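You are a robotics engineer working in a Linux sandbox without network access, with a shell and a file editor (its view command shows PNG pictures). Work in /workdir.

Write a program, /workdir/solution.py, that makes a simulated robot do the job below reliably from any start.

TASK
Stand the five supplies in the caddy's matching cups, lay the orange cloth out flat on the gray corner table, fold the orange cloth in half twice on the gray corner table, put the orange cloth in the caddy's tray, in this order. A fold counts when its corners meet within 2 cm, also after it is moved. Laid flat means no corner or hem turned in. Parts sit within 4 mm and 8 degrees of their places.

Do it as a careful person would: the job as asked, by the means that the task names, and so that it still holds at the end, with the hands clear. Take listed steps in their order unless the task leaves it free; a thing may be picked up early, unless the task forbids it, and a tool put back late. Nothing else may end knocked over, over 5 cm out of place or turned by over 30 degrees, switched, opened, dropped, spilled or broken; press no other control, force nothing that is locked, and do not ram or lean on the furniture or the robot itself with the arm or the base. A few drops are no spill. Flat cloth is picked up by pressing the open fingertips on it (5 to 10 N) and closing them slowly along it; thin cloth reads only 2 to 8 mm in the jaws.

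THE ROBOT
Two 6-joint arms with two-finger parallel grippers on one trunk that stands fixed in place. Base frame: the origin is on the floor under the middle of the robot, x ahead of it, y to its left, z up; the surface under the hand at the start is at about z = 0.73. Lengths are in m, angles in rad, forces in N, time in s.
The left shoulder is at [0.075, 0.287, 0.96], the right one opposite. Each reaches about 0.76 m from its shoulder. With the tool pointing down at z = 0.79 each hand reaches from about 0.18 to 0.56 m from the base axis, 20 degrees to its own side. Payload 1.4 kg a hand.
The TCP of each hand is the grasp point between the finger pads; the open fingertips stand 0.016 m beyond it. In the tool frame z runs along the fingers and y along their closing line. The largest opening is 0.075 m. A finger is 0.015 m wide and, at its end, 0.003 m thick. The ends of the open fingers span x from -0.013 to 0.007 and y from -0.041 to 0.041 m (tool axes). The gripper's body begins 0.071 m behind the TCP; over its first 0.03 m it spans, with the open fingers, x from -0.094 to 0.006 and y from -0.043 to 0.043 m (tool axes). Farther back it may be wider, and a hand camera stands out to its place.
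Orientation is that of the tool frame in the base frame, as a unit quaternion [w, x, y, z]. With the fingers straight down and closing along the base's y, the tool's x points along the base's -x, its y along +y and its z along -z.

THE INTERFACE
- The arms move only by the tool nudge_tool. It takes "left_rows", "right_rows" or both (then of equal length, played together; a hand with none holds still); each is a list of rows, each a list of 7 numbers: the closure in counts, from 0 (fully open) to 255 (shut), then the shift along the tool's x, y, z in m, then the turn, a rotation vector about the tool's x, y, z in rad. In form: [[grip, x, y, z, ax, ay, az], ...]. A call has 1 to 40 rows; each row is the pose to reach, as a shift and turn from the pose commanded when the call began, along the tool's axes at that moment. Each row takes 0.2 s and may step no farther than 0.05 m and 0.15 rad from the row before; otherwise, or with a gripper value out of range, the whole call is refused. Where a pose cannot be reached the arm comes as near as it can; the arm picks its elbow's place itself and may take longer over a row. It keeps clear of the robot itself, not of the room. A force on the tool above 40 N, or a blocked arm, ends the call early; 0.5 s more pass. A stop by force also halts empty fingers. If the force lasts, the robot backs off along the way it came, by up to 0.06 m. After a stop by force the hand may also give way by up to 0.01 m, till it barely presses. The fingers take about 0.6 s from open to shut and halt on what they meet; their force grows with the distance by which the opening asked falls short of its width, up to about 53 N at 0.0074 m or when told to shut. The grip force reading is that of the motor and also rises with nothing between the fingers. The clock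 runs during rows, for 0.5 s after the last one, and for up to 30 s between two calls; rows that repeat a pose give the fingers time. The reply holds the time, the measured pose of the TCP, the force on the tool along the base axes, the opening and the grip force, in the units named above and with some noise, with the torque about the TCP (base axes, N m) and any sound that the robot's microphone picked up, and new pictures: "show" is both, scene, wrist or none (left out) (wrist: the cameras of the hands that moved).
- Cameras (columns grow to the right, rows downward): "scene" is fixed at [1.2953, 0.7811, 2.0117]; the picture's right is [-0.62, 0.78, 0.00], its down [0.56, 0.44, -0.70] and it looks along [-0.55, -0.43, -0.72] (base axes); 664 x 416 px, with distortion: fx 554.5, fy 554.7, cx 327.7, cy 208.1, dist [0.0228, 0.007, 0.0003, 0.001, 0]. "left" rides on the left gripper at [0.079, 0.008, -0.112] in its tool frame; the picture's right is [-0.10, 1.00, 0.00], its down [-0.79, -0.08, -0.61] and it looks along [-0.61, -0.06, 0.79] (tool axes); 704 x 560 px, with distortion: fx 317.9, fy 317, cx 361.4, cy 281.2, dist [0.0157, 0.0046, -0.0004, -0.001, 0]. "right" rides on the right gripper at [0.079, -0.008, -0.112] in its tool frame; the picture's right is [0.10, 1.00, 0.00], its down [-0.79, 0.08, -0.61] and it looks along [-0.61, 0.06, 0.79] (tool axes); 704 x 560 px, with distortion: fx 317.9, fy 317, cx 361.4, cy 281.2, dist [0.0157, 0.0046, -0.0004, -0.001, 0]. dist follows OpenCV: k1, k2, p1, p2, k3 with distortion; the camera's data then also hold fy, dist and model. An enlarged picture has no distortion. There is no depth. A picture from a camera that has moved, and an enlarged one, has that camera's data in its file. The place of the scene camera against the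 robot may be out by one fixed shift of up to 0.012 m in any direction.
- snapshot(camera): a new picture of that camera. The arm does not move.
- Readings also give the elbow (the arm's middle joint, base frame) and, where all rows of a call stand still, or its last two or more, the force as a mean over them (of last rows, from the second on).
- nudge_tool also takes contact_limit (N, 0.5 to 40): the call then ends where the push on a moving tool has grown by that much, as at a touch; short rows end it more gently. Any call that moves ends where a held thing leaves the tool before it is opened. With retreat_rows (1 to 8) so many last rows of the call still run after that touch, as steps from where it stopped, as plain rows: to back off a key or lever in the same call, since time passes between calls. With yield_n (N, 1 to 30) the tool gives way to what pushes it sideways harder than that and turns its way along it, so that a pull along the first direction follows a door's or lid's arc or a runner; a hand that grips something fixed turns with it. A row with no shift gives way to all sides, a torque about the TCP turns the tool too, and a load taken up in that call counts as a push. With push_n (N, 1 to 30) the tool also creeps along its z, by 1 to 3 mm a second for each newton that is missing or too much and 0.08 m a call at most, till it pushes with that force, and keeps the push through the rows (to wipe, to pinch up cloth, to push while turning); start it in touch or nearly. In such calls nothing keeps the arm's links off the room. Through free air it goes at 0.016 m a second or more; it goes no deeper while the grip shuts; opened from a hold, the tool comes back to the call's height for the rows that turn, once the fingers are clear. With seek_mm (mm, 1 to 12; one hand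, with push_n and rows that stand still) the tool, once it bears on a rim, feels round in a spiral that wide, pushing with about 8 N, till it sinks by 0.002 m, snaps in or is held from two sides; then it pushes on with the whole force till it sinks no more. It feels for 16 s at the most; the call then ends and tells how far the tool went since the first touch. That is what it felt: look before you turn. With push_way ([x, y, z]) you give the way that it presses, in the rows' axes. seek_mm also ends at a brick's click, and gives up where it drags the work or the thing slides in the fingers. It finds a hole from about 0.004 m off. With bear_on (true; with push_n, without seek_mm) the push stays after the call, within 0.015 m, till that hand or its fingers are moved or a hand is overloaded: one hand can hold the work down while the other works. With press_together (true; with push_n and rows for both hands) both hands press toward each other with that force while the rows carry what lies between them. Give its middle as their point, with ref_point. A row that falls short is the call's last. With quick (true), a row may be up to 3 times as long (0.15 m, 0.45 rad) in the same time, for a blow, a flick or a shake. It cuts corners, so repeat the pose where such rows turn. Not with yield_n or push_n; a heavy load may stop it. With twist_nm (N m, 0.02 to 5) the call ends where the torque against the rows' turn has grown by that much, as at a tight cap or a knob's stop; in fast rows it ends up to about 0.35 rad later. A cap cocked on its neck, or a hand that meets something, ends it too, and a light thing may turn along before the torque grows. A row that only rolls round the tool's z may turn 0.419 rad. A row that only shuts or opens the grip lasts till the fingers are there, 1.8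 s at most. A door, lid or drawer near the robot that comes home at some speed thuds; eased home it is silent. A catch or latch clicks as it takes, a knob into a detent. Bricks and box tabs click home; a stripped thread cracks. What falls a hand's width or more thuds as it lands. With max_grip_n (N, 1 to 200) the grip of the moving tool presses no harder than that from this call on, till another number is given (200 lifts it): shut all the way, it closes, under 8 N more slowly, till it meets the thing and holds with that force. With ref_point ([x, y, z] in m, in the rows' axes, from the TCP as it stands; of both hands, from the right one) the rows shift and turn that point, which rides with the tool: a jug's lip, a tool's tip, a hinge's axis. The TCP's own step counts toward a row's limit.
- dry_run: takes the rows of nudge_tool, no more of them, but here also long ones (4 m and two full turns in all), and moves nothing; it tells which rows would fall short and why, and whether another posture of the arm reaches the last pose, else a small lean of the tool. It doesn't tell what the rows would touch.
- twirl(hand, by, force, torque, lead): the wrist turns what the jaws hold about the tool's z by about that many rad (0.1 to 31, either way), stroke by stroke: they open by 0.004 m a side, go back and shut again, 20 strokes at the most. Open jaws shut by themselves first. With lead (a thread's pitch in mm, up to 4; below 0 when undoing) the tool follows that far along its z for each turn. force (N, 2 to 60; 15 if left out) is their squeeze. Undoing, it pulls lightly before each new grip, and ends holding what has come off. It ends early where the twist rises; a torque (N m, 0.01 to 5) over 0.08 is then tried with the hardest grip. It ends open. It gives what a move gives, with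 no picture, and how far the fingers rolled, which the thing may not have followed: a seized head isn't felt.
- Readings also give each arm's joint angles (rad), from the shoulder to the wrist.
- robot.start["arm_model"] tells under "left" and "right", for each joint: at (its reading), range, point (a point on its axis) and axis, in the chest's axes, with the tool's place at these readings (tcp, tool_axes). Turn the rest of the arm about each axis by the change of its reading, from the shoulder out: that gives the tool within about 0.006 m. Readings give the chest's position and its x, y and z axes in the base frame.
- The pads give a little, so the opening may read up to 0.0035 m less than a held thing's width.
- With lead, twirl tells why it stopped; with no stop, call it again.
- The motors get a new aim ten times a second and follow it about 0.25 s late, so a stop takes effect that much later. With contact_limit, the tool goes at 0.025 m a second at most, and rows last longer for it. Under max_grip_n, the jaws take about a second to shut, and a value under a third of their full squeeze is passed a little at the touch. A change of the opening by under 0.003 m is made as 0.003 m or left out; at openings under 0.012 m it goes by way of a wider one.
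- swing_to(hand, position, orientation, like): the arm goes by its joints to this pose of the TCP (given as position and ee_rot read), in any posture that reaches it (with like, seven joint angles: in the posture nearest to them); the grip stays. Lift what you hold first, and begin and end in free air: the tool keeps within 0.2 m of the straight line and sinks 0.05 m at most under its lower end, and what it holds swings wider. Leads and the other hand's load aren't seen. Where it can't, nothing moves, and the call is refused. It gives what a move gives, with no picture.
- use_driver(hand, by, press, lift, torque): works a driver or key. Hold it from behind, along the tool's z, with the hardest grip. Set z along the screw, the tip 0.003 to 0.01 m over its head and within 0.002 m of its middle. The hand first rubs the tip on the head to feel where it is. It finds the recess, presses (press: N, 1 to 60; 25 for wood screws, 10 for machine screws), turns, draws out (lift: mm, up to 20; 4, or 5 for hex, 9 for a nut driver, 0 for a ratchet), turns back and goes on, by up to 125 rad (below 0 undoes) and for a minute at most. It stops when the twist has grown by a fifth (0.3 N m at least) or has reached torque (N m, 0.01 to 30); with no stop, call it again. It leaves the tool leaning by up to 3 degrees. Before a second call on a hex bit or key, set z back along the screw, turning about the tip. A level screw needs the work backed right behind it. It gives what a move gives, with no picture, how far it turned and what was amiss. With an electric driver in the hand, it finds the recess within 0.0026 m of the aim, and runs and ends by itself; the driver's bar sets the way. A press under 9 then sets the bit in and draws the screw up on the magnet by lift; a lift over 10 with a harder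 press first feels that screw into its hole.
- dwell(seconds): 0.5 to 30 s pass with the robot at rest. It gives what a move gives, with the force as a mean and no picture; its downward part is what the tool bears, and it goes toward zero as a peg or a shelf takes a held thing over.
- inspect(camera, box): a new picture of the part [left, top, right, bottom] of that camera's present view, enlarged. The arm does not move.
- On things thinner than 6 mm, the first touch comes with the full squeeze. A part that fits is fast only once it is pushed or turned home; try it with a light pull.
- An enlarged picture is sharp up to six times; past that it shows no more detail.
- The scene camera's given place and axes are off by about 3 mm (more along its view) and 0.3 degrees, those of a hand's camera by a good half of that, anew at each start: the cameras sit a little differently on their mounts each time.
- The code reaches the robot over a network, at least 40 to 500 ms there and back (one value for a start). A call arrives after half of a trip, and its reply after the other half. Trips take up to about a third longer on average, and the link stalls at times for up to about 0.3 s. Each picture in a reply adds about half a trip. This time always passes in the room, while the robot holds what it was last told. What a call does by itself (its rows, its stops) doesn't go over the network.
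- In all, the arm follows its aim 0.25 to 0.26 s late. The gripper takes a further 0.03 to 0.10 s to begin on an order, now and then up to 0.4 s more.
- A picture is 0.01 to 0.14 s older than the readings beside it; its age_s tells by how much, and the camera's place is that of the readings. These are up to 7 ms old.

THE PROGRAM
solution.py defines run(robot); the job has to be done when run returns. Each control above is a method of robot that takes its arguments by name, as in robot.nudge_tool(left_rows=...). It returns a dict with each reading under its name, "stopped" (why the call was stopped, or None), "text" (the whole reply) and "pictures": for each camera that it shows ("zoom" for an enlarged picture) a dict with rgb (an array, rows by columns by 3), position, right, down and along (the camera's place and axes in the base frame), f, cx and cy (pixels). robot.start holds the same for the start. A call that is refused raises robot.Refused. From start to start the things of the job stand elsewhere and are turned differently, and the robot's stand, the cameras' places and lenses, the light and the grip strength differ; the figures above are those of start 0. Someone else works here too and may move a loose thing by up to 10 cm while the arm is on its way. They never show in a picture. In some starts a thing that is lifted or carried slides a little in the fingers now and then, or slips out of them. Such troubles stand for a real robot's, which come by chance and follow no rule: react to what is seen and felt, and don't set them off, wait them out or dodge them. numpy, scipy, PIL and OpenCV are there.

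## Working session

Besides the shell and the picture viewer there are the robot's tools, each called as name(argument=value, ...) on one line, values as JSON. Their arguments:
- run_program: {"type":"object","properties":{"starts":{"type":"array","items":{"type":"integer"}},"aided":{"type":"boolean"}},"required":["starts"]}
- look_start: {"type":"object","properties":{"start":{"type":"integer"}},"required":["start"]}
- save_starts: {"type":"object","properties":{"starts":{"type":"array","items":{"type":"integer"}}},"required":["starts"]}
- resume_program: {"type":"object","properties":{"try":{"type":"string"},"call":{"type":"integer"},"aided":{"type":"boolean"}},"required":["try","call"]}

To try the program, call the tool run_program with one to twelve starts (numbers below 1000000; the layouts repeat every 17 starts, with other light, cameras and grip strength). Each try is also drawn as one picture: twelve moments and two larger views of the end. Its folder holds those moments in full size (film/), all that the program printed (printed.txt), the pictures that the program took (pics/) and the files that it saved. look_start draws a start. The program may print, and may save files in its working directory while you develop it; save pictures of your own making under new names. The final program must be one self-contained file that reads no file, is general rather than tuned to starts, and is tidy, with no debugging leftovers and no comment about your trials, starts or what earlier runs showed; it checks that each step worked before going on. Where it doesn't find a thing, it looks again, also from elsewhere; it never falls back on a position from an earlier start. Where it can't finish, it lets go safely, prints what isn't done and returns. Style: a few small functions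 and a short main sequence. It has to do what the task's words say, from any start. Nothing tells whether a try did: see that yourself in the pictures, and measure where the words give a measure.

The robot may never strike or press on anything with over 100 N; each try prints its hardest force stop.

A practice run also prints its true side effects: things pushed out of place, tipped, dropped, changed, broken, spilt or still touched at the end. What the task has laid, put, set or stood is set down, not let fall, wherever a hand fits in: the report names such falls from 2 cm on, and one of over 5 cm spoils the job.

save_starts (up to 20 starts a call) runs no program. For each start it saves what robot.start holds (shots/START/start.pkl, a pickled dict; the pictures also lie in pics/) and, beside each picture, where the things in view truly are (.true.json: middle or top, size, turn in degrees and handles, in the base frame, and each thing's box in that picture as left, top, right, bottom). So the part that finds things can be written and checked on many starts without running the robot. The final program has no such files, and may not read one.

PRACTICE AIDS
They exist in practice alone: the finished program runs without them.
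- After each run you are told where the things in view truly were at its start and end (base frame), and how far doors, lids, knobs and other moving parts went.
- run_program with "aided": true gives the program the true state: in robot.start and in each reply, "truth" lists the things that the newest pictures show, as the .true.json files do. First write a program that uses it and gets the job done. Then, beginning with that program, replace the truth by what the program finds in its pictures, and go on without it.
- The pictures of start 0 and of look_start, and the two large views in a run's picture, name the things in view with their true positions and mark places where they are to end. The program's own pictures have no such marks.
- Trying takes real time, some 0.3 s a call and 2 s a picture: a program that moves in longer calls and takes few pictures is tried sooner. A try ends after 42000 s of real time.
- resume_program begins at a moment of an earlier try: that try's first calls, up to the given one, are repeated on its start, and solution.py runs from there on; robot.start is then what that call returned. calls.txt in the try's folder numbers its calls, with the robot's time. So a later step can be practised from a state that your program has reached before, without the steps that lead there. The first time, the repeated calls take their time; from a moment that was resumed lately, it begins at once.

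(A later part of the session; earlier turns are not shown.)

```bash
cd /workdir; cat src/a_base.py
```

```text
"""Stands five supplies in a caddy's cups, lays a cloth flat, folds it twice and puts it in the caddy's tray.

Everything is found with the hand cameras. The caddy doubles as the calibration target of both arms.
A pose is a pair (position, axes as the columns of a matrix) in the base frame.
"""
import contextlib
import copy
import itertools

import cv2
import numpy as np
from scipy.linalg import block_diag
from scipy.ndimage import gaussian_filter1d, map_coordinates
from scipy.optimize import least_squares
from scipy.spatial import ConvexHull
from scipy.spatial.transform import Rotation

TABLE = .73
TRANSIT = TABLE + .2
UP = np.array([0., 0., 1.])
FULL_OPENING = .075
FINGERTIP = .016
CAMERA = np.array([.079, 0, -.112])
HUES = dict(red=(2, 14, .3), yellow=(52, 12, .4), green=(125, 38, .15),  # hue, spread, least saturation
            teal=(186, 17, .2), blue=(218, 16, .3), purple=(266, 24, .25))


class Failed(Exception):
    """A step did not work."""


# ---------------------------------------------------------------- geometry

def turn(vector):
    return Rotation.from_rotvec(vector).as_matrix()


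def turn_of(matrix):
    return Rotation.from_matrix(matrix).as_rotvec()


def norm(v):
    return np.linalg.norm(v, axis=-1)


def unit(v):
    return v / (norm(v)[..., None] + 1e-12)


def way(heading):
    return np.array([np.cos(heading), np.sin(heading), 0.])


def heading_of(v):
    return np.arctan2(v[1], v[0])


def level(point, z):
    return np.array([point[0], point[1], z])


def hand_axes(heading, tilt=0.):
    """Tool axes with the fingers down, leaning toward `heading` by `tilt`, and the camera behind them."""
    return turn(heading * UP) @ np.diag([-1., 1., -1.]) @ turn([0, -tilt, 0])


def frame_of(axis, side):
    """Axes with z along `axis` and y as near to `side` as can be."""
    x = unit(np.cross(side, axis))
    return np.transpose([x, np.cross(unit(axis), x), unit(axis)])


def raised(pose, by):
    return pose[0] + by * UP, pose[1]


def twisted(pose, twist):
    return pose[0] + twist[:3], turn(twist[3:]) @ pose[1]


def between(a, b, share):
    return a[0] + share * (b[0] - a[0]), a[1] @ turn(share * turn_of(a[1].T @ b[1]))


def apart(a, b):
    """How far two poses differ, a turn of 1 rad counting as 6 cm."""
    return norm(a[0] - b[0]) + .06 * norm(turn_of(a[1].T @ b[1]))


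def lever(point, pivot):
    """Maps a small shift and turn about `pivot` to the twist that it gives at `point`."""
    return np.block([[np.eye(3), np.cross(point - pivot, np.eye(3))], [np.zeros((3, 3)), np.eye(3)]])


def cross_entropy(score, mean, cov, floor, rounds, count=600):
    """Maximises score(samples, round) by refitting a Gaussian to its best samples."""
    rng = np.random.default_rng(0)
    for step in range(rounds):
        samples = rng.multivariate_normal(mean, cov, count)
        best = samples[np.argsort(-score(samples, step))[:count // 25]]
        mean, cov = best.mean(0), 1.5 * np.cov(best.T) + np.diag(np.square(floor))
    return mean


# ---------------------------------------------------------------- the robot

def box(x, y, z):
    return np.array(list(itertools.product(x, y, z)))


def hand_parts(opening):
    """The corners of the hand's convex parts in the tool frame: fingertips, finger roots, plate, motors and camera."""
    knuckle = box((-.035, .007), (0, .008), [-.012])
    tip = np.r_[box((-.013, .005), (0, .003), [FINGERTIP]), knuckle]
    root = np.r_[knuckle, box((-.098, .007), (0, .025), (-.05, -.06))]
    return [(part + [0, opening / 2, 0]) * [1, side, 1] for part in (tip, root) for side in (1, -1)] + [
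        box((-.098, .007), (-.045, .045), (-.061, -.1)), box((-.11, .02), (-.065, .065), (-.13, -.22)),
        np.r_[CAMERA + box((-.012, .012), (-.02, .02), (-.012, .012)), box([0], (-.02, .02), (-.085, -.125))]]


class Arm:
    """One arm: its kinematics, its latest readings and how far these are from the truth."""
    JOINTS = [0, 1, 3, 4, 5, 6]
    MASSES = np.array([1.4, 1., .45, .4, .7])
    SAG = np.array([0, .4, .4, 8, 13, 0]) * 1e-3
    STIFFNESS = np.array([80, 80, 80, 20, 10, 10])
    BACKLASH = np.array([1.7, .4, 0, .3, .5, .8]) * 1e-3

    def __init__(self, side, start, errors):
        model, chest = start['arm_model'][side], np.array(start['chest position'])
        self.side, self.errors = side, errors
        self.zero, self.limits, points, axes = (np.array(model[k])[self.JOINTS] for k in ('at', 'range', 'point', 'axis'))
        self.points, self.axes = points + chest, unit(axes)
        self.tool = model['tcp'] + chest, Rotation.from_matrix(np.transpose(model['tool_axes'])).as_matrix()
        self.limits[2, 0] = .38  # keeps the elbow from straightening
        self.shoulder, self.opening = self.points[0], FULL_OPENING
        self.q, self.last_way = self.zero, np.zeros(6)
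        self.read(start)

    def read(self, reply):
        q = np.array(reply[self.side + '_joint angles'])[self.JOINTS]
        self.last_way = np.where(abs(q - self.q) > .002, np.sign(q - self.q), self.last_way)
        self.q, self.width, self.push = q, reply[self.side + '_width'], reply[self.side + '_wrist_force'][2]
        w, *xyz = reply[self.side + '_ee_rot']
        self.reading = np.array(reply[self.side + '_position']), Rotation.from_quat([*xyz, w]).as_matrix()

    def chain(self, q):
        """The tool's pose, and a point on and the direction of each joint's axis."""
        axes, shift, points, lines = np.eye(3), np.zeros(3), [], []
        for line, point, angle in zip(self.axes, self.points, q - self.zero):
            points.append(axes @ point + shift)
            lines.append(axes @ line)
            axes = axes @ cv2.Rodrigues(line * angle)[0]
            shift = points[-1] - axes @ point
        return (axes @ self.tool[0] + shift, axes @ self.tool[1]), np.array(points), np.array(lines)

    def solve(self, pose, q=None, margin=.07):
        """Joint angles that reach the pose (near q, if that is given), or None."""
        if q is None:
            swing = heading_of(pose[0] - self.shoulder) - heading_of(self.tool[0] - self.shoulder)
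            q = np.r_[self.zero[0] + swing * self.axes[0, 2], .6, 1.4, 1., self.zero[4], 0]
        for _ in range(25):
            (p, axes), points, lines = self.chain(q)
            miss = np.r_[pose[0] - p, cv2.Rodrigues(pose[1] @ axes.T)[0].ravel()]
            if abs(miss).max() < 5e-4:
                return q
            jacobian = np.c_[np.cross(lines, p - points), lines]
            step = np.linalg.solve(jacobian @ jacobian.T + 2e-4 * np.eye(6), jacobian @ miss)
            q = np.clip(q + step * min(1, .6 / abs(step).max()), self.limits[:, 0] + margin, self.limits[:, 1] - margin)
        return None

    def reaches(self, pose, margin=.1):
        """Whether the tool can truly be brought to the pose, with the joints so far from their ends."""
        q = self.solve(pose, margin=0)
        return q is not None and self.solve(twisted(pose, -self.error_at(q)), q, margin) is not None

    def leaned(self, pose):
        """The pose with the fingers swung outward just enough to be in reach."""
        axis = np.cross(way(heading_of(pose[0] - self.shoulder)), UP)
        options = ((pose[0], turn(angle * axis) @ pose[1]) for angle in np.arange(0, 1, .1))
        return next((option for option in options if self.reaches(option, .12)), pose)

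    def route(self, pose, height):
        """Poses that lead straight up to `height`, across as the joints would go, and straight down to the pose."""
        ends = [[self.leaned((level(p, max(p[2], z)), axes)) for z in (min(p[2] + .04, height), height)] for p, axes in (self.pose, pose)]
        a, b = (self.solve(end[1], margin=0) for end in ends)
        across = [] if a is None or b is None else [self.chain(a + share * (b - a))[0] for share in (.25, .5, .75)]
        stops = ends[0] + [self.leaned((level(p, max(p[2], height)), axes)) for p, axes in across] + ends[1][::-1] + [pose]
        return [b for a, b in zip([self.pose] + stops, stops) if apart(a, b) > .001] or [pose]

    def reading_after(self, turns):
        """What the reading will be once the joints have turned by so much."""
        (p, axes), (q, turned) = self.chain(self.q)[0], self.chain(self.q + turns)[0]
        return self.reading[0] + q - p, turned @ axes.T @ self.reading[1]

    def straining(self, force):
        """The reading to aim for so that the soft joints push on what the fingertips touch with this force."""
        (p, axes), points, lines = self.chain(self.q)
        return self.reading_after(np.cross(lines, p + FINGERTIP * axes[:, 2] - points) @ force / self.STIFFNESS)

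    def steering(self, point, shift):
        """The reading that shifts a point riding with the hand: by the wrist alone if only x and y are given,
        and never by the elbow, which moves in jerks."""
        _, points, lines = self.chain(self.q)
        used = [0, 0, 0, 1, 1, 0] if len(shift) == 2 else [1, 1, 0, 1, 0, 0]
        return self.reading_after(shift @ np.linalg.pinv(np.cross(lines, point - points)[:, :len(shift)] * np.c_[used]))

    def shapes(self):
        p, axes = self.pose
        return [p + part @ axes.T for part in hand_parts(self.width)]

    def error_model(self, q):
        """The twist from read to true pose is known + gain @ errors (joint offsets, then the arm's seat)."""
        (p, axes), points, lines = self.chain(q)
        jacobian = np.c_[np.cross(lines, p - points), lines].T
        centres = np.array([points[1:3].mean(0), points[2:4].mean(0), points[4], points[5], p + axes @ [-.03, 0, -.09]])
        load = [(np.cross(centres[max(j - 1, 0):] - points[j], -9.81 * UP) @ lines[j]) @ self.MASSES[max(j - 1, 0):]
                for j in range(6)]
        return jacobian @ (self.SAG * load - self.BACKLASH * self.last_way), np.c_[jacobian, lever(p, self.shoulder)]

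    def error_at(self, q):
        known, gain = self.error_model(q)
        return known + gain @ self.errors

    @property
    def pose(self):
        return twisted(self.reading, self.error_at(self.q))

    def readings_for(self, poses):
        """What the readings will be when the tool truly is at these poses."""
        q, result = self.q, []
        for pose in poses:
            solved = self.solve(twisted(pose, -self.error_at(q)), q, 0)
            q = q if solved is None else solved
            result.append(twisted(pose, -self.error_at(q)))
        return result

    def rows(self, readings, opening=None):
        """The rows that lead through these readings while the fingers go evenly to the opening."""
        (p, axes), rows, spin = self.reading, [], np.zeros(3)
        openings = np.linspace(self.opening, self.opening if opening is None else opening, len(readings) + 1)[1:]
        for (position, turned), self.opening in zip(readings, openings):
            short = turn_of(axes.T @ turned)
            spin = min(short, short - 2 * np.pi * unit(short), key=lambda v: norm(v - spin))
            rows.append(np.r_[255 * np.clip(1 - self.opening / FULL_OPENING, 0, 1), (position - p) @ axes, spin].tolist())
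        return rows


class Rig:
    """Both arms and one Kalman filter for the caddy's place (x, y, yaw) and the arms' errors."""
    ARM_SPREAD = [.012, .012, .012, .04, .04, .045, .015, .01, .006, .012, .018, .012]

    def __init__(self, robot):
        self.robot, self.supplies, self.soft = robot, new_supplies(), np.zeros((0, 3))
        self.state = np.zeros(27)
        self.cov = np.diag(np.r_[.02, .02, .1, self.ARM_SPREAD, self.ARM_SPREAD]) ** 2
        self.slots = dict(left=slice(3, 15), right=slice(15, 27))
        self.left, self.right = self.arms = [Arm(side, robot.start, self.state[slot]) for side, slot in self.slots.items()]
        for arm in self.arms:  # the tool's position, unlike its axes, is read to some millimetres
            self.update(self.gain(arm, arm.error_model(arm.q)[1])[:3], np.zeros(3), np.eye(3) * .006 ** 2)

    def gain(self, arm, part):
        whole = np.zeros((6, 27))
        whole[:, self.slots[arm.side]] = part
        return whole

    def update(self, gain, surprise, noise):
        blend = self.cov @ gain.T @ np.linalg.inv(gain @ self.cov @ gain.T + noise)
        self.state += blend @ surprise
        self.cov -= blend @ gain @ self.cov
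        return gain @ blend @ surprise

    @property
    def caddy(self):
        return level(self.state, TABLE), turn(self.state[2] * UP)

    def play(self, tracks, opening=None, **options):
        """One call that takes each arm through its list of readings."""
        reply = self.robot.nudge_tool(**{arm.side + '_rows': arm.rows(track, opening) for arm, track in tracks.items()}, **options)
        for arm in self.arms:
            arm.read(reply)
        return reply

    def move(self, paths, step=.035, **options):
        """Takes each arm through its list of poses, all in step. Returns why that was cut short, or None."""
        marks = {arm: [arm.reading] + arm.readings_for(poses) for arm, poses in paths.items()}
        tracks = {arm: [] for arm in paths}
        for legs in zip(*(zip(m, m[1:]) for m in marks.values())):
            count = 1 + int(max(max(norm(b[0] - a[0]) / step, norm(turn_of(a[1].T @ b[1])) / .12) for a, b in legs))
            for arm, (a, b) in zip(paths, legs):
                tracks[arm] += [between(a, b, (k + 1) / count) for k in range(count)]
        for first in range(0, len(tracks[arm]), 26):
            part = {arm: track[first:first + 26] for arm, track in tracks.items()}
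            stopped = self.play(part, **options)['stopped']
            if stopped or any(norm(arm.reading[0] - track[-1][0]) > .03 for arm, track in part.items()):
                return stopped or 'fell short'

    def allows(self, paths):
        """Whether the robot would follow the paths without coming too near to itself."""
        rows = {arm.side + '_rows': arm.rows(arm.readings_for(poses)) for arm, poses in paths.items()}
        try:
            return 'fall short' not in self.robot.dry_run(**rows)['text']
        except self.robot.Refused:
            return False

    def settle(self, targets, within=.002, tries=4):
        """Repeats small moves till the soft arms have truly arrived."""
        for _ in range(tries):
            off = {arm: [pose] for arm, pose in targets.items() if apart(arm.pose, pose) > within}
            if off:
                self.move(off, step=.02)

    def press(self, arms, force):
        """Bears down with so many newtons more; with None, takes off whatever push the arms now have."""
        aims = {arm: arm.straining(UP * (max(arm.push, 0) if force is None else -force)) for arm in arms}
        return self.play({arm: [between(arm.reading, aims[arm], k / 4) for k in (1, 2, 3, 4)] for arm in arms})

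    def set_fingers(self, arms, opening, rows=1, **options):
        return self.play({arm: [arm.reading] * rows for arm in arms}, opening, **options)

    def look(self, arm):
        return View(arm, self.play({arm: [arm.reading]}, show='wrist')['pictures'][arm.side])


class View:
    """A hand camera's picture, undistorted, with the hand's pose and a mask of what the hand leaves free."""

    def __init__(self, arm, picture):
        self.arm, self.reading, self.error = arm, arm.reading, arm.error_model(arm.q)
        self.correction = np.zeros(6)
        p, axes = arm.reading
        self.mount = (picture['position'] - p) @ axes, axes.T @ np.transpose([picture[k] for k in ('right', 'down', 'along')])
        self.lens = np.array([[picture['f'], 0, picture['cx'] - .5],
                              [0, picture.get('fy', picture['f']), picture['cy'] - .5], [0, 0, 1]])
        self.rgb, self.whole = (cv2.undistort(image, self.lens, np.array(picture.get('dist', [0.] * 5)))
                               for image in (picture['rgb'], np.ones(picture['rgb'].shape[:2], np.uint8)))
        self.hand = [self.pixels(part) for part in hand_parts(arm.width)[:5]]
        self.free, self.maps = self.without([]).free, {}

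    def without(self, shapes, hand=True):
        """The same view with these convex sets of points masked out, and its own hand too unless told otherwise."""
        view, free = copy.copy(self), self.whole.copy()
        ahead = self.pose[1] @ self.mount[1][:, 2]
        for pixels in hand * self.hand + [self.project(points) for points in shapes if ((points - self.eye) @ ahead).min() > .02]:
            cv2.fillConvexPoly(free, cv2.convexHull(pixels.round().astype(np.int32)), 0)
        view.free, view.maps = cv2.erode(free, np.ones((5, 5), np.uint8), borderValue=0), {}
        return view

    @property
    def pose(self):
        return twisted(self.reading, self.error[0] + self.error[1] @ self.arm.errors + self.correction)

    @property
    def eye(self):
        p, axes = self.pose
        return p + axes @ self.mount[0]

    def pixels(self, local):
        seen = (local - self.mount[0]) @ self.mount[1] @ self.lens.T
        return seen[..., :2] / np.maximum(seen[..., 2:], .01)

    def project(self, points):
        p, axes = self.pose
        return self.pixels((points - p) @ axes)

    def ground(self, pixels, z=TABLE):
        """Where the pixels' rays meet the level plane at height z."""
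        rays = np.c_[pixels, np.ones(len(pixels))] @ (self.pose[1] @ self.mount[1] @ np.linalg.inv(self.lens)).T
        return self.eye + rays * (z - self.eye[2]) / np.minimum(rays[:, 2:], -.05)

    def colour(self, name):
        """How surely each pixel has the named colour, from 0 to 1."""
        if name not in self.maps:
            smooth = cv2.GaussianBlur(self.rgb, (0, 0), .7).astype(np.float32) / 255
            h, s, v = cv2.split(cv2.cvtColor(smooth, cv2.COLOR_RGB2HSV))
            if name == 'white':
                pale = v * (1 - 1.5 * s)
                share = np.clip(2.5 * pale / np.median(pale[(s < .25) & (v > .25)]) - 2.6, 0, 1)
            elif name == 'orange':  # its saturation, with the table taken as neutral gray
                h, s, v = cv2.split(cv2.cvtColor(smooth / np.median(smooth[(s < .25) & (v > .25)], 0), cv2.COLOR_RGB2HSV))
                share = s * (abs(h - 27) < 13) * (v > .65)
            else:
                hue, spread, saturation = HUES[name]
                share = np.exp(-(((h - hue + 180) % 360 - 180) / spread) ** 4)
                share *= np.clip((s - saturation) / .2, 0, 1) * np.clip(v / .08 - .5, 0, 1)
            self.maps[name] = share
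        return self.maps[name] * self.free

    def layers(self, name, blur):
        """Red, green, blue and the share of the named colour or of a white label on it, blurred."""
        if (name, blur) not in self.maps:
            share = self.colour(name)
            share = np.maximum(share, .8 * self.colour('white') * cv2.dilate(share, np.ones((41, 41), np.uint8)))
            self.maps[name, blur] = cv2.GaussianBlur(np.float32(np.dstack([self.rgb, share])), (0, 0), .8 * blur)
        return self.maps[name, blur]


def sample(image, pixels):
    return map_coordinates(image, np.moveaxis(pixels[..., ::-1], -1, 0), order=1)


def plane(z, cell, low=(.1, -.9), high=(.9, .75)):
    """A grid of points on a level plane; its rows run along x."""
    x, y = np.meshgrid(np.arange(low[0], high[0], cell), np.arange(low[1], high[1], cell), indexing='ij')
    return np.stack([x, y, np.full_like(x, z)], -1)


def look_at(point, heading, tilt, distance, lead=.28):
    """The pose from which the point is seen `lead` rad ahead of the fingers' direction."""
    axes = hand_axes(heading, tilt)
    return point - axes @ (CAMERA + distance * np.array([-np.sin(lead), 0, np.cos(lead)])), axes


# ---------------------------------------------------------------- the caddy

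CUPS = dict(blue=(.0915, .0125), red=(.057, .010), yellow=(.012, .023), purple=(-.0375, .0145), white=(-.084, .020))
CUP_ROW, RIM, FLOOR = .102, .024, .004
PLATE, TRAY_END = (.107, .135), .065
CONTRAST = dict(green=(-.5, 1, -.5), blue=(0, -.7, 1), red=(1, -1, 0), yellow=(1, 0, -.3),
                purple=(.5, -.7, .7), white=(.5, 0, .5))


def caddy_outline(eye):
    """Points, tangents and colours of the caddy's silhouette and cup rims seen from `eye`, all in its own frame."""
    (x, y), found = PLATE, []
    corners = np.array([(-x, -y, 0), (x, -y, 0), (x, TRAY_END, 0), (x, y, 0), (-x, y, 0), (-x, TRAY_END, 0), (-x, -y, 0)])
    for a, b, height in zip(corners, corners[1:], (RIM, RIM, FLOOR, FLOOR, FLOOR, RIM)):
        along = unit(b - a)
        facing = (eye - a) @ np.cross(along, UP) > 0
        for point in a + np.arange(.015, norm(b - a) - .01, .008)[:, None] * along:
            if not (facing and point[1] == -y and abs(point[0]) < .07):  # the label breaks this edge
                found.append((point + UP * (.0015 if facing else height - .0005), along, 'green'))
    for name, (x, radius) in CUPS.items():
        for out in map(way, np.arange(20) * np.pi / 10):
            found.append(([x, CUP_ROW, RIM - .0005] + out * (radius + .0011), np.cross(UP, out), name))
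    return map(np.array, zip(*found))


def search_caddy(view):
    """The caddy's rough x, y and yaw by matching its plan against the view, and how well that matches."""
    cell = .005
    grid = plane(TABLE + .015, cell)
    pixels = view.project(grid)
    layers = [2 * view.colour('green') - view.free, sum(view.colour(name) for name in CUPS if name != 'white')]
    seen = np.float32([sample(layer, pixels) for layer in layers])
    patch, results = plane(0, cell, (-.2, -.2), (.2025, .2025)), []
    for yaw in np.arange(-np.pi, np.pi, .07):
        x, y, _ = np.moveaxis(patch @ turn(yaw * UP), -1, 0)
        outside = np.maximum(abs(x) - PLATE[0], abs(y) - PLATE[1])
        cups = np.any([np.hypot(x - at, y - CUP_ROW) < radius + .008 for at, radius in CUPS.values()], 0)
        plan = np.float32([(outside < 0) * ~cups * 1. - (outside > 0) * (outside < .025), 3. * cups])
        match = sum(cv2.filter2D(a, -1, b, borderType=cv2.BORDER_CONSTANT) for a, b in zip(seen, plan))
        results.append((match.max() / (outside < 0).sum(), *grid.reshape(-1, 3)[match.argmax(), :2], yaw))
    return max(results)


def fit_caddy(view, caddy, cov):
    """The twist of the hand that lays the caddy's outline on the picture, and its covariance; or None."""
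    origin, axes = caddy
    p, hand = view.pose
    points, tangents, names = caddy_outline((view.eye - origin) @ axes)
    points, tangents, edge = points @ axes.T + origin, tangents @ axes.T, names == 'green'

    def seen(places, twists):
        return view.pixels((places - p - twists[..., None, :3]) @ turn(twists[..., 3:]) @ hand)

    across = .006 * np.cross(tangents[edge], UP)

    def overlap(twists, step):
        blur = lambda image: cv2.GaussianBlur(image, (0, 0), max(6 - step, 1.5))
        green = blur(view.colour('green') - .5 * view.free)
        total = (sample(green, seen(points[edge] - across, twists)) - sample(green, seen(points[edge] + across, twists))).sum(1)
        for name in CUPS:
            total += sample(blur(view.colour(name)), seen(points[names == name], twists)).sum(1) * (.6 if name == 'white' else 2)
        return total - .5 * (twists @ np.linalg.inv(cov) * twists).sum(1)

    twist = cross_entropy(overlap, np.zeros(6), cov, [.0007] * 3 + [.002] * 3, 8)
    weights, prior = np.array([CONTRAST[name] for name in names]), np.linalg.cholesky(np.linalg.inv(4 * cov)).T
    for reach in 6, 4, 3, 2.5:
        at = seen(points, twist)
        along = unit(seen(points + 1e-4 * tangents, twist) - at)
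        targets, normals, ok = trace(view, at, along, reach, weights, ~edge)

        def misses(x):
            return ((seen(points, x) - targets) * normals).sum(1)[ok]

        fit = least_squares(lambda x: np.r_[misses(x), .5 * prior @ x], twist, loss='cauchy', f_scale=max(.4, reach / 8), x_scale=.01)
        twist = fit.x
    good = abs(misses(twist)) < 1.2
    visible = sample(view.free, at) > .9
    if good.sum() < max(30, .45 * visible.sum()) or (~edge[ok] & good).sum() < .17 * (visible & ~edge).sum() - 4:
        return None
    return twist, .6 ** 2 * np.linalg.inv(fit.jac.T @ fit.jac)


def trace(view, at, along, reach, weights=None, ridge=None):
    """Looks across each point of an outline for any edge nearby, or for a falling edge or a ridge of weighted colours."""
    normals = along[:, ::-1] * [-1, 1]
    offsets = np.arange(-reach - 4, reach + 4.01, .125)
    line = at[:, None] + normals[:, None] * offsets[:, None]
    image = view.rgb.astype(np.float32)
    values = sum(cv2.remap(image, np.float32(line + k * along[:, None]), None, cv2.INTER_CUBIC) for k in (-1, 0, 1)) / 3
    slope, bend = 8 * gaussian_filter1d(values, 7, 1, 1), 64 * gaussian_filter1d(values, 10, 1, 2)
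    strength = norm(slope) if weights is None else -(np.where(ridge[:, None, None], bend, slope) * weights[:, None]).sum(2)
    strength = strength[:, 32:-32]
    best = strength.argmax(1)
    ok = (strength.max(1) > 3) & (best > 0) & (best < strength.shape[1] - 1) & (sample(view.free, line).min(1) > 0)
    return at + normals * offsets[32 + best, None], normals, ok


def sight_caddy(rig, views, in_front=()):
    """Refines the filter and the views' own poses by the caddy in them, searching the first anew if that has moved."""
    noise = np.diag([.001] * 3 + [.0025] * 3) ** 2
    place, cov = rig.state[:3], rig.cov.copy()
    in_front = [*in_front, *(s.surface(s.in_cup(rig.caddy)) for s in rig.supplies if s.done)]
    for anew in (False, True) if place.any() else (True,):
        if anew:
            match, *place = search_caddy(views[0])
            if match < .3:
                return False
            cov[:3], cov[:, :3] = 0, 0
            cov[:3, :3] = np.diag([.012, .012, .07]) ** 2
        origin, sightings = level(place, TABLE), []
        for view in views:
            gain = rig.gain(view.arm, view.error[1])
            gain[:, :3] = -lever(view.pose[0], origin)[:, [0, 1, 5]]
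            expected = gain @ cov @ gain.T + noise
            clear = view.without(in_front + [shape for other in rig.arms if other is not view.arm for shape in other.shapes()])
            fit = fit_caddy(clear, (origin, turn(place[2] * UP)), expected + 4 * noise)
            if fit and (anew or fit[0] @ np.linalg.solve(expected + fit[1], fit[0]) < 40):
                sightings.append((view, gain, fit[0], noise + fit[1]))
        if sightings:
            seen, gains, twists, noises = zip(*sightings)
            rig.state[:3], rig.cov = place, cov
            explained = rig.update(np.concatenate(gains), np.concatenate(twists), block_diag(*noises))
            for view, correction in zip(seen, twists - explained.reshape(-1, 6)):
                view.correction = correction
            return True
    return False


def visit(rig, arm, poses):
    """Takes the arm to the first of the poses that it can reach; tells whether there was one."""
    for pose in poses:
        path = arm.reaches(pose, .07) and {arm: arm.route(pose, TRANSIT)}
        if path and rig.allows(path):
            rig.move(path, step=.045)
            return True
    return False


def park(rig, *arms):
    """Raises the hands and takes them to their own sides."""
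    homes = {arm: (np.array([.28, 1.4 * arm.shoulder[1], 1.02]), hand_axes(0)) for arm in arms}
    rig.move({arm: [arm.leaned((level(arm.pose[0], max(arm.pose[0][2], .96)), arm.pose[1])), homes[arm]] for arm in arms}, step=.045)


def calibrate(rig, arm):
    """Views the caddy from several sides, till its place and this arm's errors are known."""
    sightings = 0
    for swing, tilt, shift in (0, .2, 0), (.9, .15, .15), (-.9, .15, -.15), (0, .6, .3), (.5, .45, -.3), (-.5, .45, 0), (0, 0, 0):
        point = rig.caddy[0] if rig.state[:3].any() else np.array([.42, -.18 + shift, TABLE])
        heading = heading_of(point - arm.shoulder)
        if visit(rig, arm, (look_at(point, heading + swing * less, tilt + more, .37)
                            for less in (1, .6) for more in (0, .2, -.2, -.4, .4))):
            sightings += sight_caddy(rig, [rig.look(arm)])
        if sightings == 4:
            return
    if sightings < 2:
        raise Failed('the caddy was not found')
```

```bash
cd /workdir; cat src/e_see.py src/f_cloth.py; cat dev/base19.py
```

```text
# ---------------------------------------------------------------- seeing the cloth

CLOTH_CELL = .002


def orange_at(view, points):
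    """Whether the view shows cloth at the points; it looks paler the more aslant it is seen."""
    return sample(view.colour('orange'), view.project(points)) > .1 + .45 * unit(view.eye - points)[..., 2]


class Outline:
    """The cloth as the views show it from above. Its corners go round from the near right one to the near left one."""

    def __init__(self, views, z=TABLE + .002):
        grid = plane(z, CLOTH_CELL, (.1, -.45), (.9, .8))
        seen = sum(sample(view.free, view.project(grid)) for view in views)
        orange = sum(orange_at(view, grid) * 1. for view in views) > .49 * np.maximum(seen, 1)
        _, labels, stats, _ = cv2.connectedComponentsWithStats(cv2.erode(np.uint8(orange), np.ones((5, 5))))
        mask = orange & (cv2.dilate(np.uint8(labels == 1 + np.argmax(np.r_[stats[1:, 4], 0])), np.ones((9, 9))) > 0)
        self.points, self.area = grid[mask], mask.sum() * CLOTH_CELL ** 2
        self.whole = self.area > .003 and (seen[cv2.dilate(np.uint8(mask), np.ones((5, 5))) > 0] > 0).all()
        if self.area > .003:
            middle, _, angle = cv2.minAreaRect(np.float32(self.points[:, :2]))
            self.middle, self.yaw = level(middle, z), np.radians((angle + 45) % 90 - 45)
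            self.corners = np.array([self.points[np.argmax(self.points @ way(self.yaw + k * np.pi / 4))] for k in (-3, -1, 1, 3)])
            depth = cv2.distanceTransform(np.uint8(mask), cv2.DIST_L2, 5) * CLOTH_CELL
            self.inner = grid[depth > min(.045, .7 * depth.max())]
            self.sides = norm(np.roll(self.corners, -1, 0) - self.corners)


def see_cloth(rig, point):
    """Looks down at the cloth with the left hand, from more places if need be, till all its outline has been seen."""
    arm, views = rig.left, []
    arm.opening = 0
    for swing, shift in (-.9, 0), (.3, 0), (-.6, -.15), (0, .1), (-1.2, 0), (0, -.3):
        aim = level(point, TABLE) + [0, shift, 0]
        heading = heading_of(aim - arm.shoulder)
        if visit(rig, arm, (look_at(aim, heading + swing * less, tilt, distance, .42)
                            for distance in (.45, .4) for less in (1, .6) for tilt in (.1, .3, -.1, .5, .7))):
            views.append(rig.look(arm))
            cloth = Outline(views)
            if cloth.whole:
                return cloth
            if cloth.area > .003:
                point = cloth.points.mean(0) - [0, shift, 0]
    raise Failed('the cloth was not found')


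def corner_in(view, near, outward):
    """The cloth's corner that points `outward` near the given point, as this view shows it; or None."""
    grid = level(near, 0) + plane(TABLE + .003, .001, (-.05, -.05), (.05, .05))
    points = grid[cv2.morphologyEx(np.uint8(orange_at(view, grid)), cv2.MORPH_OPEN, np.ones((3, 3))) > 0]
    if len(points) < 100:
        return None
    corner = points[np.argsort(points @ outward)[-4:]].mean(0)
    clear = sample(view.free, view.project(corner + .002 * outward)[None])[0] and abs(corner - near)[:2].max() < .047
    return corner if clear else None


# ---------------------------------------------------------------- handling the cloth

SIDE = .302
INSET = .012
FACING = .6


def fingertip(pose):
    return pose[0] + pose[1] @ [np.clip(-.05 * pose[1][2, 0] - .004, -.013, .005), 0, FINGERTIP]


def tip_at(point, axes, height=0.):
    """The pose that has the fingertips so far above this point of the table."""
    return level(point, TABLE + height) - fingertip((0, axes)), axes


def stance(room, arm, point, heading, tilt, height=0., twist=.45):
    """The pose with the fingertips over the point that is clear and in reach, with as little more twist and tilt as may be."""
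    options = itertools.product(np.arange(-8, 9) * .15, np.arange(0, .86 + 1.5 * height - tilt, .07))
    for swing, more in sorted(options, key=lambda option: abs(option[0]) + .8 * option[1]):
        pose = tip_at(point, hand_axes(heading + swing, tilt + more), height)
        x, _, z = pose[0] + pose[1] @ CAMERA
        if abs(swing) < twist + .01 and (x > .205 or z > .9) and room.gap(pose) > .008:
            if arm.reaches(raised(pose, .01)):
                return pose
    raise Failed('the cloth is out of reach')


def slide_path(rig, cloth, middle, yaw):
    """The left hand's poses that drag the cloth to this place, from a spot where friction also turns it aright."""
    arm, room, shift, spin = rig.left, Room(rig, FULL_OPENING), level(middle - cloth.middle, 0), yaw - cloth.yaw
    pull, offsets = turn(-spin / 2 * UP) @ unit(shift), cloth.inner - cloth.middle
    aside = np.clip(norm(cloth.points - cloth.middle).mean() ** 2 * spin / norm(shift), -.1, .1)
    for less, lead in (1, .07), (1, 0), (.6, 0), (.3, -.05), (0, .1):
        offset = offsets[np.argmin(abs(offsets @ np.cross(pull, UP) - less * aside) + .3 * abs(offsets @ pull - lead))]
        heading, path = heading_of(cloth.middle + offset + shift / 2 - arm.shoulder) - spin / 2, []
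        with contextlib.suppress(Failed):
            for share in np.linspace(0, 1.05, 5):
                chord = share * np.sinc(share * spin / 2 / np.pi) / np.sinc(spin / 2 / np.pi) * turn((share - 1) * spin / 2 * UP) @ shift
                path.append(stance(room, arm, cloth.middle + chord + turn(share * spin * UP) @ offset, heading + share * spin, 0))
            return path
    raise Failed('the cloth is out of reach')


def slide(rig, cloth, middle, yaw):
    """Drags the cloth to this place under the left hand's open fingertips."""
    arm, path = rig.left, slide_path(rig, cloth, middle, yaw)
    arm.opening = FULL_OPENING
    rig.move({arm: arm.route(raised(path[0], .02), TABLE + .12)})
    rig.settle({arm: raised(path[0], .006)}, .004, 2)
    rig.move({arm: path[:1]}, step=.004)
    pressing = dict(push_n=5, push_way=(-UP @ arm.pose[1]).tolist())
    rig.play({arm: [arm.reading] * 4}, **pressing)
    rig.move({arm: [raised(pose, fingertip(arm.pose)[2] - TABLE) for pose in path[1:]]}, step=.012, **pressing)
    rig.move({arm: [raised(arm.pose, .03), arm.leaned(raised(arm.pose, .1))]}, step=.02)


class Hold:
    """Hands on a line across the cloth: in line if there is room for that, else leaning toward each other."""

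    def __init__(self, rig, arms, spots, heading):
        self.rig, self.arms, self.room = rig, arms, Room(rig, .04)
        self.spots, self.heading, self.span = spots, heading, norm(spots[-1] - spots[0])
        self.styles = ((0, 0),) if len(arms) == 1 else ((0, .3), (0, .1)) if self.span > .2 else ((0, FACING), (np.pi, FACING))

    def poses(self, points, heading, height, twist):
        return [stance(self.room, arm, point, heading + back, tilt, height, twist)
                for arm, point, (back, tilt) in zip(self.arms, points, self.styles)]

    def carrying(self, middle, heading, height):
        half = max(self.span / 2 - .002, 0) * way(heading)
        return self.poses((middle - half, middle + half), heading, height, 1.2)

    def move(self, stops, **options):
        return self.rig.move(dict(zip(self.arms, map(list, zip(*stops)))), **options)

    def approach(self):
        """Brings the open hands near the spots, drawn back along the fingers."""
        self.axes = [axes for _, axes in self.poses(self.spots, self.heading, 0, .45)]
        for arm in self.arms:
            arm.opening = .04
        near = [spot - .08 * axes[:, 2] for spot, axes in zip(self.spots, self.axes)]
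        self.move([self.poses(near, self.heading, height, 1.2) for height in (.19, .07)], step=.04)

    def edges(self, lengths):
        """For each hand, the corners that it sees at these distances before and behind its spot."""
        ahead, found = way(self.heading - np.pi / 2), []
        for arm, spot, out in zip(self.arms, self.spots, (-way(self.heading), way(self.heading))):
            view = self.rig.look(arm)
            found.append([corner_in(view, spot + INSET * out + length * ahead, unit(out + np.sign(length) * ahead)) for length in lengths])
        return found

    def pinch(self, opening, force):
        """Presses the open fingertips on the spots, closes them slowly and lifts a little."""
        rig = self.rig
        above = lambda height: [tip_at(spot, axes, height) for spot, axes in zip(self.spots, self.axes)]
        for arm in self.arms:
            arm.opening = opening
        self.move([above(.025), above(.012)], step=.02)
        rig.settle(dict(zip(self.arms, above(.009))), .0025, 4)
        self.move([above(0)], step=.004)
        rig.press(self.arms, force)
        rig.set_fingers(self.arms, 0, int(opening / .005), max_grip_n=200)
        rig.set_fingers(self.arms, 0, 2)
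        rig.press(self.arms, -force)
        self.move([[tip_at(fingertip(arm.pose), axes, .03) for arm, axes in zip(self.arms, self.axes)]], step=.012)

    def lay(self, end, heading, onward, run_up, floor=0., length=.147):
        """Lifts the cloth till it hangs and trails it down, toward `onward`, so that the hands come to rest round `end`."""
        middle, start, hang = np.mean(self.spots, 0), end - (length + run_up) * onward, length + .033 + 5 * floor
        stops = [self.carrying(middle, self.heading, height) for height in (hang / 2, hang)]
        stops += [self.carrying(middle + share * (start - middle), self.heading + share * (heading - self.heading), hang)
                  for share in (.25, .5, .75, 1, 1)]
        down = [self.carrying(end - share * length * onward, heading, floor + .008 + share * (length - .02)) for share in (1, .57, .14, 0)]
        self.move(stops, step=.025)
        self.move(down, step=.015)
        self.rig.settle(dict(zip(self.arms, self.carrying(end, heading, floor + .005))), .004, 1)

    def release(self, shift):
        self.rig.set_fingers(self.arms, .025, 4)
        poses = [(arm.pose[0] + shift, arm.pose[1]) for arm in self.arms]
        self.move([[arm.leaned(raised(pose, up)) for arm, pose in zip(self.arms, poses)] for up in (.004, .08)], step=.015)


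def caddy_left(rig):
    origin, axes = rig.caddy
    return (origin + box((-PLATE[0], PLATE[0]), (-PLATE[1], PLATE[1]), [0]) @ axes.T)[:, 1].max()
def show_cloth(rig,cloth,name): log(name,'sides',mm(cloth.sides),'mid',mm(cloth.middle[:2]),'yaw %.0f'%np.degrees(cloth.yaw))
_mv=Hold.move
def _m(self,stops,**k):
    st=_mv(self,stops,**k)
    if st: log('MOVE',st[:70])
    return st
Hold.move=_m
def place_cloth(rig,cloth,goal,yaw,within,name):
    for _ in range(2):
        if norm((cloth.middle-goal)[:2])<within and abs(cloth.yaw-yaw)<.17: break
        slide(rig,cloth,goal,yaw); cloth=see_cloth(rig,goal)
    return cloth
def corners(rig,name,c,rad=.15):
    t=tr(zoom(rig,c,rad,name),'orange cloth'); DBG['C']=np.array(t['own_corners']) if t else DBG['C']; DBG['top']=t and mm(t['top_z']-TABLE); return DBG['C']
def pairs(rig,name,c):
    C=corners(rig,name,c,.17); log(name,[mm((C[i]-C[j])[:2]) for i,j in((1,2),(0,3))],'top',DBG['top']); return C
def show(rig,name,c,R=np.eye(3)):
    C=corners(rig,name,c,.11); m=C.mean(0); m[2]=TABLE; log(name,'=%d'%(1e3*max(norm(a-b) for a in C for b in C)),[mm((C[i]-m)@R) for i in(0,3,1,2)],'top',DBG['top']); return C
D=np.radians; YY=np.array([0,1.,0])
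class Grip(Hold):
    stretch=0
    def carrying(s,middle,heading,height):
        half=(s.span/2+s.stretch)*way(heading); return s.poses((middle-half,middle+half),heading,height,1.2)
    def pinch(s,opening,force,turns=((0,1),)):
        rig=s.rig; above=lambda h,I=(0,1):{s.arms[i]:tip_at(s.spots[i],s.axes[i],h) for i in I}; go=lambda hs,I,**k:rig.move({s.arms[i]:[above(h)[s.arms[i]] for h in hs] for i in I},**k)
        for I in turns:
            arms=[s.arms[i] for i in I]
            for i in I: s.arms[i].opening=opening[i]
            go((.035,.016),I,step=.02); rig.settle(above(.012,I),.0025,4)
            if len(I)==1: rig.look(arms[0])
            note=[go((0,),I,step=.004) or '']
            for _ in range(4):
                rig.press(arms,force); note.append([round(a.push) for a in arms])
                if not _: note.append([mm(fingertip(s.arms[i].pose)-level(s.spots[i],TABLE)) for i in I])
                r=rig.set_fingers(arms,0,1,max_grip_n=25); note.append(m1([a.width for a in arms]))
                if not r['stopped']: rig.press(arms,-force); break
                note.append('STOP')
                for a in arms: a.opening=max(a.width-.004,0)
            rig.set_fingers(arms,0,2,max_grip_n=200); log(' pinch',*note,m1([a.width for a in arms]))
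        s.spots=[fingertip(a.pose) for a in s.arms]; s.span=norm((s.spots[0]-s.spots[-1])[:2]); s.room=Room(rig,.025); go((.03,),(0,1),step=.012)
    def pitched(s,middle,height,angles,heading=np.pi/2):
        half=(s.span/2+s.stretch)*way(heading); s.got=[]; out=[]
        for arm,point,axes,angle in zip(s.arms,(middle-half,middle+half),s.axes,angles):
            for less in np.arange(1,-.01,-.05):
                pose=tip_at(point,arm.leaned(tip_at(point,turn(less*angle*YY)@axes,height))[1],height); x,_,z=pose[0]+pose[1]@CAMERA
                if arm.reaches(pose,.08) and s.room.gap(pose)>.004 and (x>.205 or z>.89): break
            else: log('no pose',arm.side,mm(point),mm(height)); raise Failed('pitched')
            out.append(pose); s.got.append(round(np.degrees(turn_of(pose[1]@axes.T)[1])))
        return out
    def lay(s,end,heading,onward,run_up,floor,length,roll=0):
        rig=s.rig; middle,start,hang=np.mean(s.spots,0),end-(length+run_up)*onward,length+.033+8*floor
        at=(lambda p,H,h,t:s.pitched(p,h,[t*roll]*2,H)) if roll else (lambda p,H,h,t:s.carrying(p,H,h))
        stops=[s.carrying(middle,s.heading,h) for h in(hang/2,hang)]+[s.carrying(middle+t*(start-middle),s.heading+t*(heading-s.heading),hang) for t in(.25,.5,.75,1,1)]
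        down=[at(end-t*length*onward,heading,floor+.012+t*(length-.024),r) for t,r in((1,0),(.57,.2),(.14,.8),(0,1))]
        s.move(stops,step=.025); s.onward=onward
        s.move(down,step=.015); rig.settle(dict(zip(s.arms,at(end,heading,floor+(.009 if roll else .005),1))),.004,1); s.ends=[fingertip(a.pose) for a in s.arms]
    def let_go(s,opening,slip):
        rig=s.rig; now=[a.pose for a in s.arms]; rig.set_fingers(s.arms,opening,3)
        if slip: s.move([[a.leaned((p+slip*s.onward+.002*UP,ax)) for a,(p,ax) in zip(s.arms,now)]],step=.005)
        rig.set_fingers(s.arms,.028,2); s.move([[a.leaned((a.pose[0]-.03*a.pose[1][:,2]+up*UP,a.pose[1])) for a in s.arms] for up in(.003,.06)],step=.015); park(rig,*s.arms)
def drape(rig,cloth,inset,end,roll,slip):
    C=cloth.corners; ahead=unit(C[1]-C[0]+C[2]-C[3]); v=np.cross(UP,ahead); a=(C[0]+C[1])/2; b=(C[2]+C[3])/2
    h=Grip(rig,(rig.right,rig.left),[a+.012*v,b-inset*v],heading_of(v)); h.stretch=-.0005; h.approach()
    for i,arm in enumerate(h.arms):
        view=rig.look(arm); pair,out=((C[3],C[2]),v) if i else((C[0],C[1]),-v); e=[corner_in(view,c,unit(out+k*ahead)) for c,k in zip(pair,(-1,1))]
        if e[0] is not None and e[1] is not None: h.spots[i]=(e[0]+e[1])/2-(.012,inset)[i]*out
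        h.spots[i]=h.spots[i]-.001*ahead
    T0=corners(rig,'flat',cloth.middle,.2); h.pinch((.04,.04),8); [rig.look(a) for a in h.arms]; T=corners(rig,'drawn',cloth.middle,.2); log(' drawn',mm((T-T0)[[1,2,0,3]]@ahead))
    h.lay(end,np.pi/2,way(0),.04,0,.147,roll); log(' rolled',h.got); h.let_go(*slip); pairs(rig,'fold1',end-[.07,0,0]); return h
def turned(rig,cloth,goal,spin):
    slide(rig,cloth,goal,spin); return see_cloth(rig,goal)
def to_strip(rig,x,inset,roll,slip):
    for s in rig.supplies: s.done=True
    cloth=see_cloth(rig,[.5,.33]); y0=np.clip(caddy_left(rig)+.085,.09,.155)
    cloth=place_cloth(rig,cloth,np.array([.41,y0+.14,TABLE]),0,.035,'slid'); park(rig,rig.left)
    drape(rig,cloth,inset,np.array([.41,y0+.135,TABLE]),roll,slip)
    cloth=see_cloth(rig,[.35,y0+.135]); show_cloth(rig,cloth,'one'); goal=np.array([x,y0+.077,TABLE]); cloth=turned(rig,cloth,goal,-np.pi/2)
    if cloth.sides[0]<.2: raise Failed('not turned')
    cloth=place_cloth(rig,cloth,goal,0,.025,'slid'); park(rig,rig.left); return cloth,y0
```

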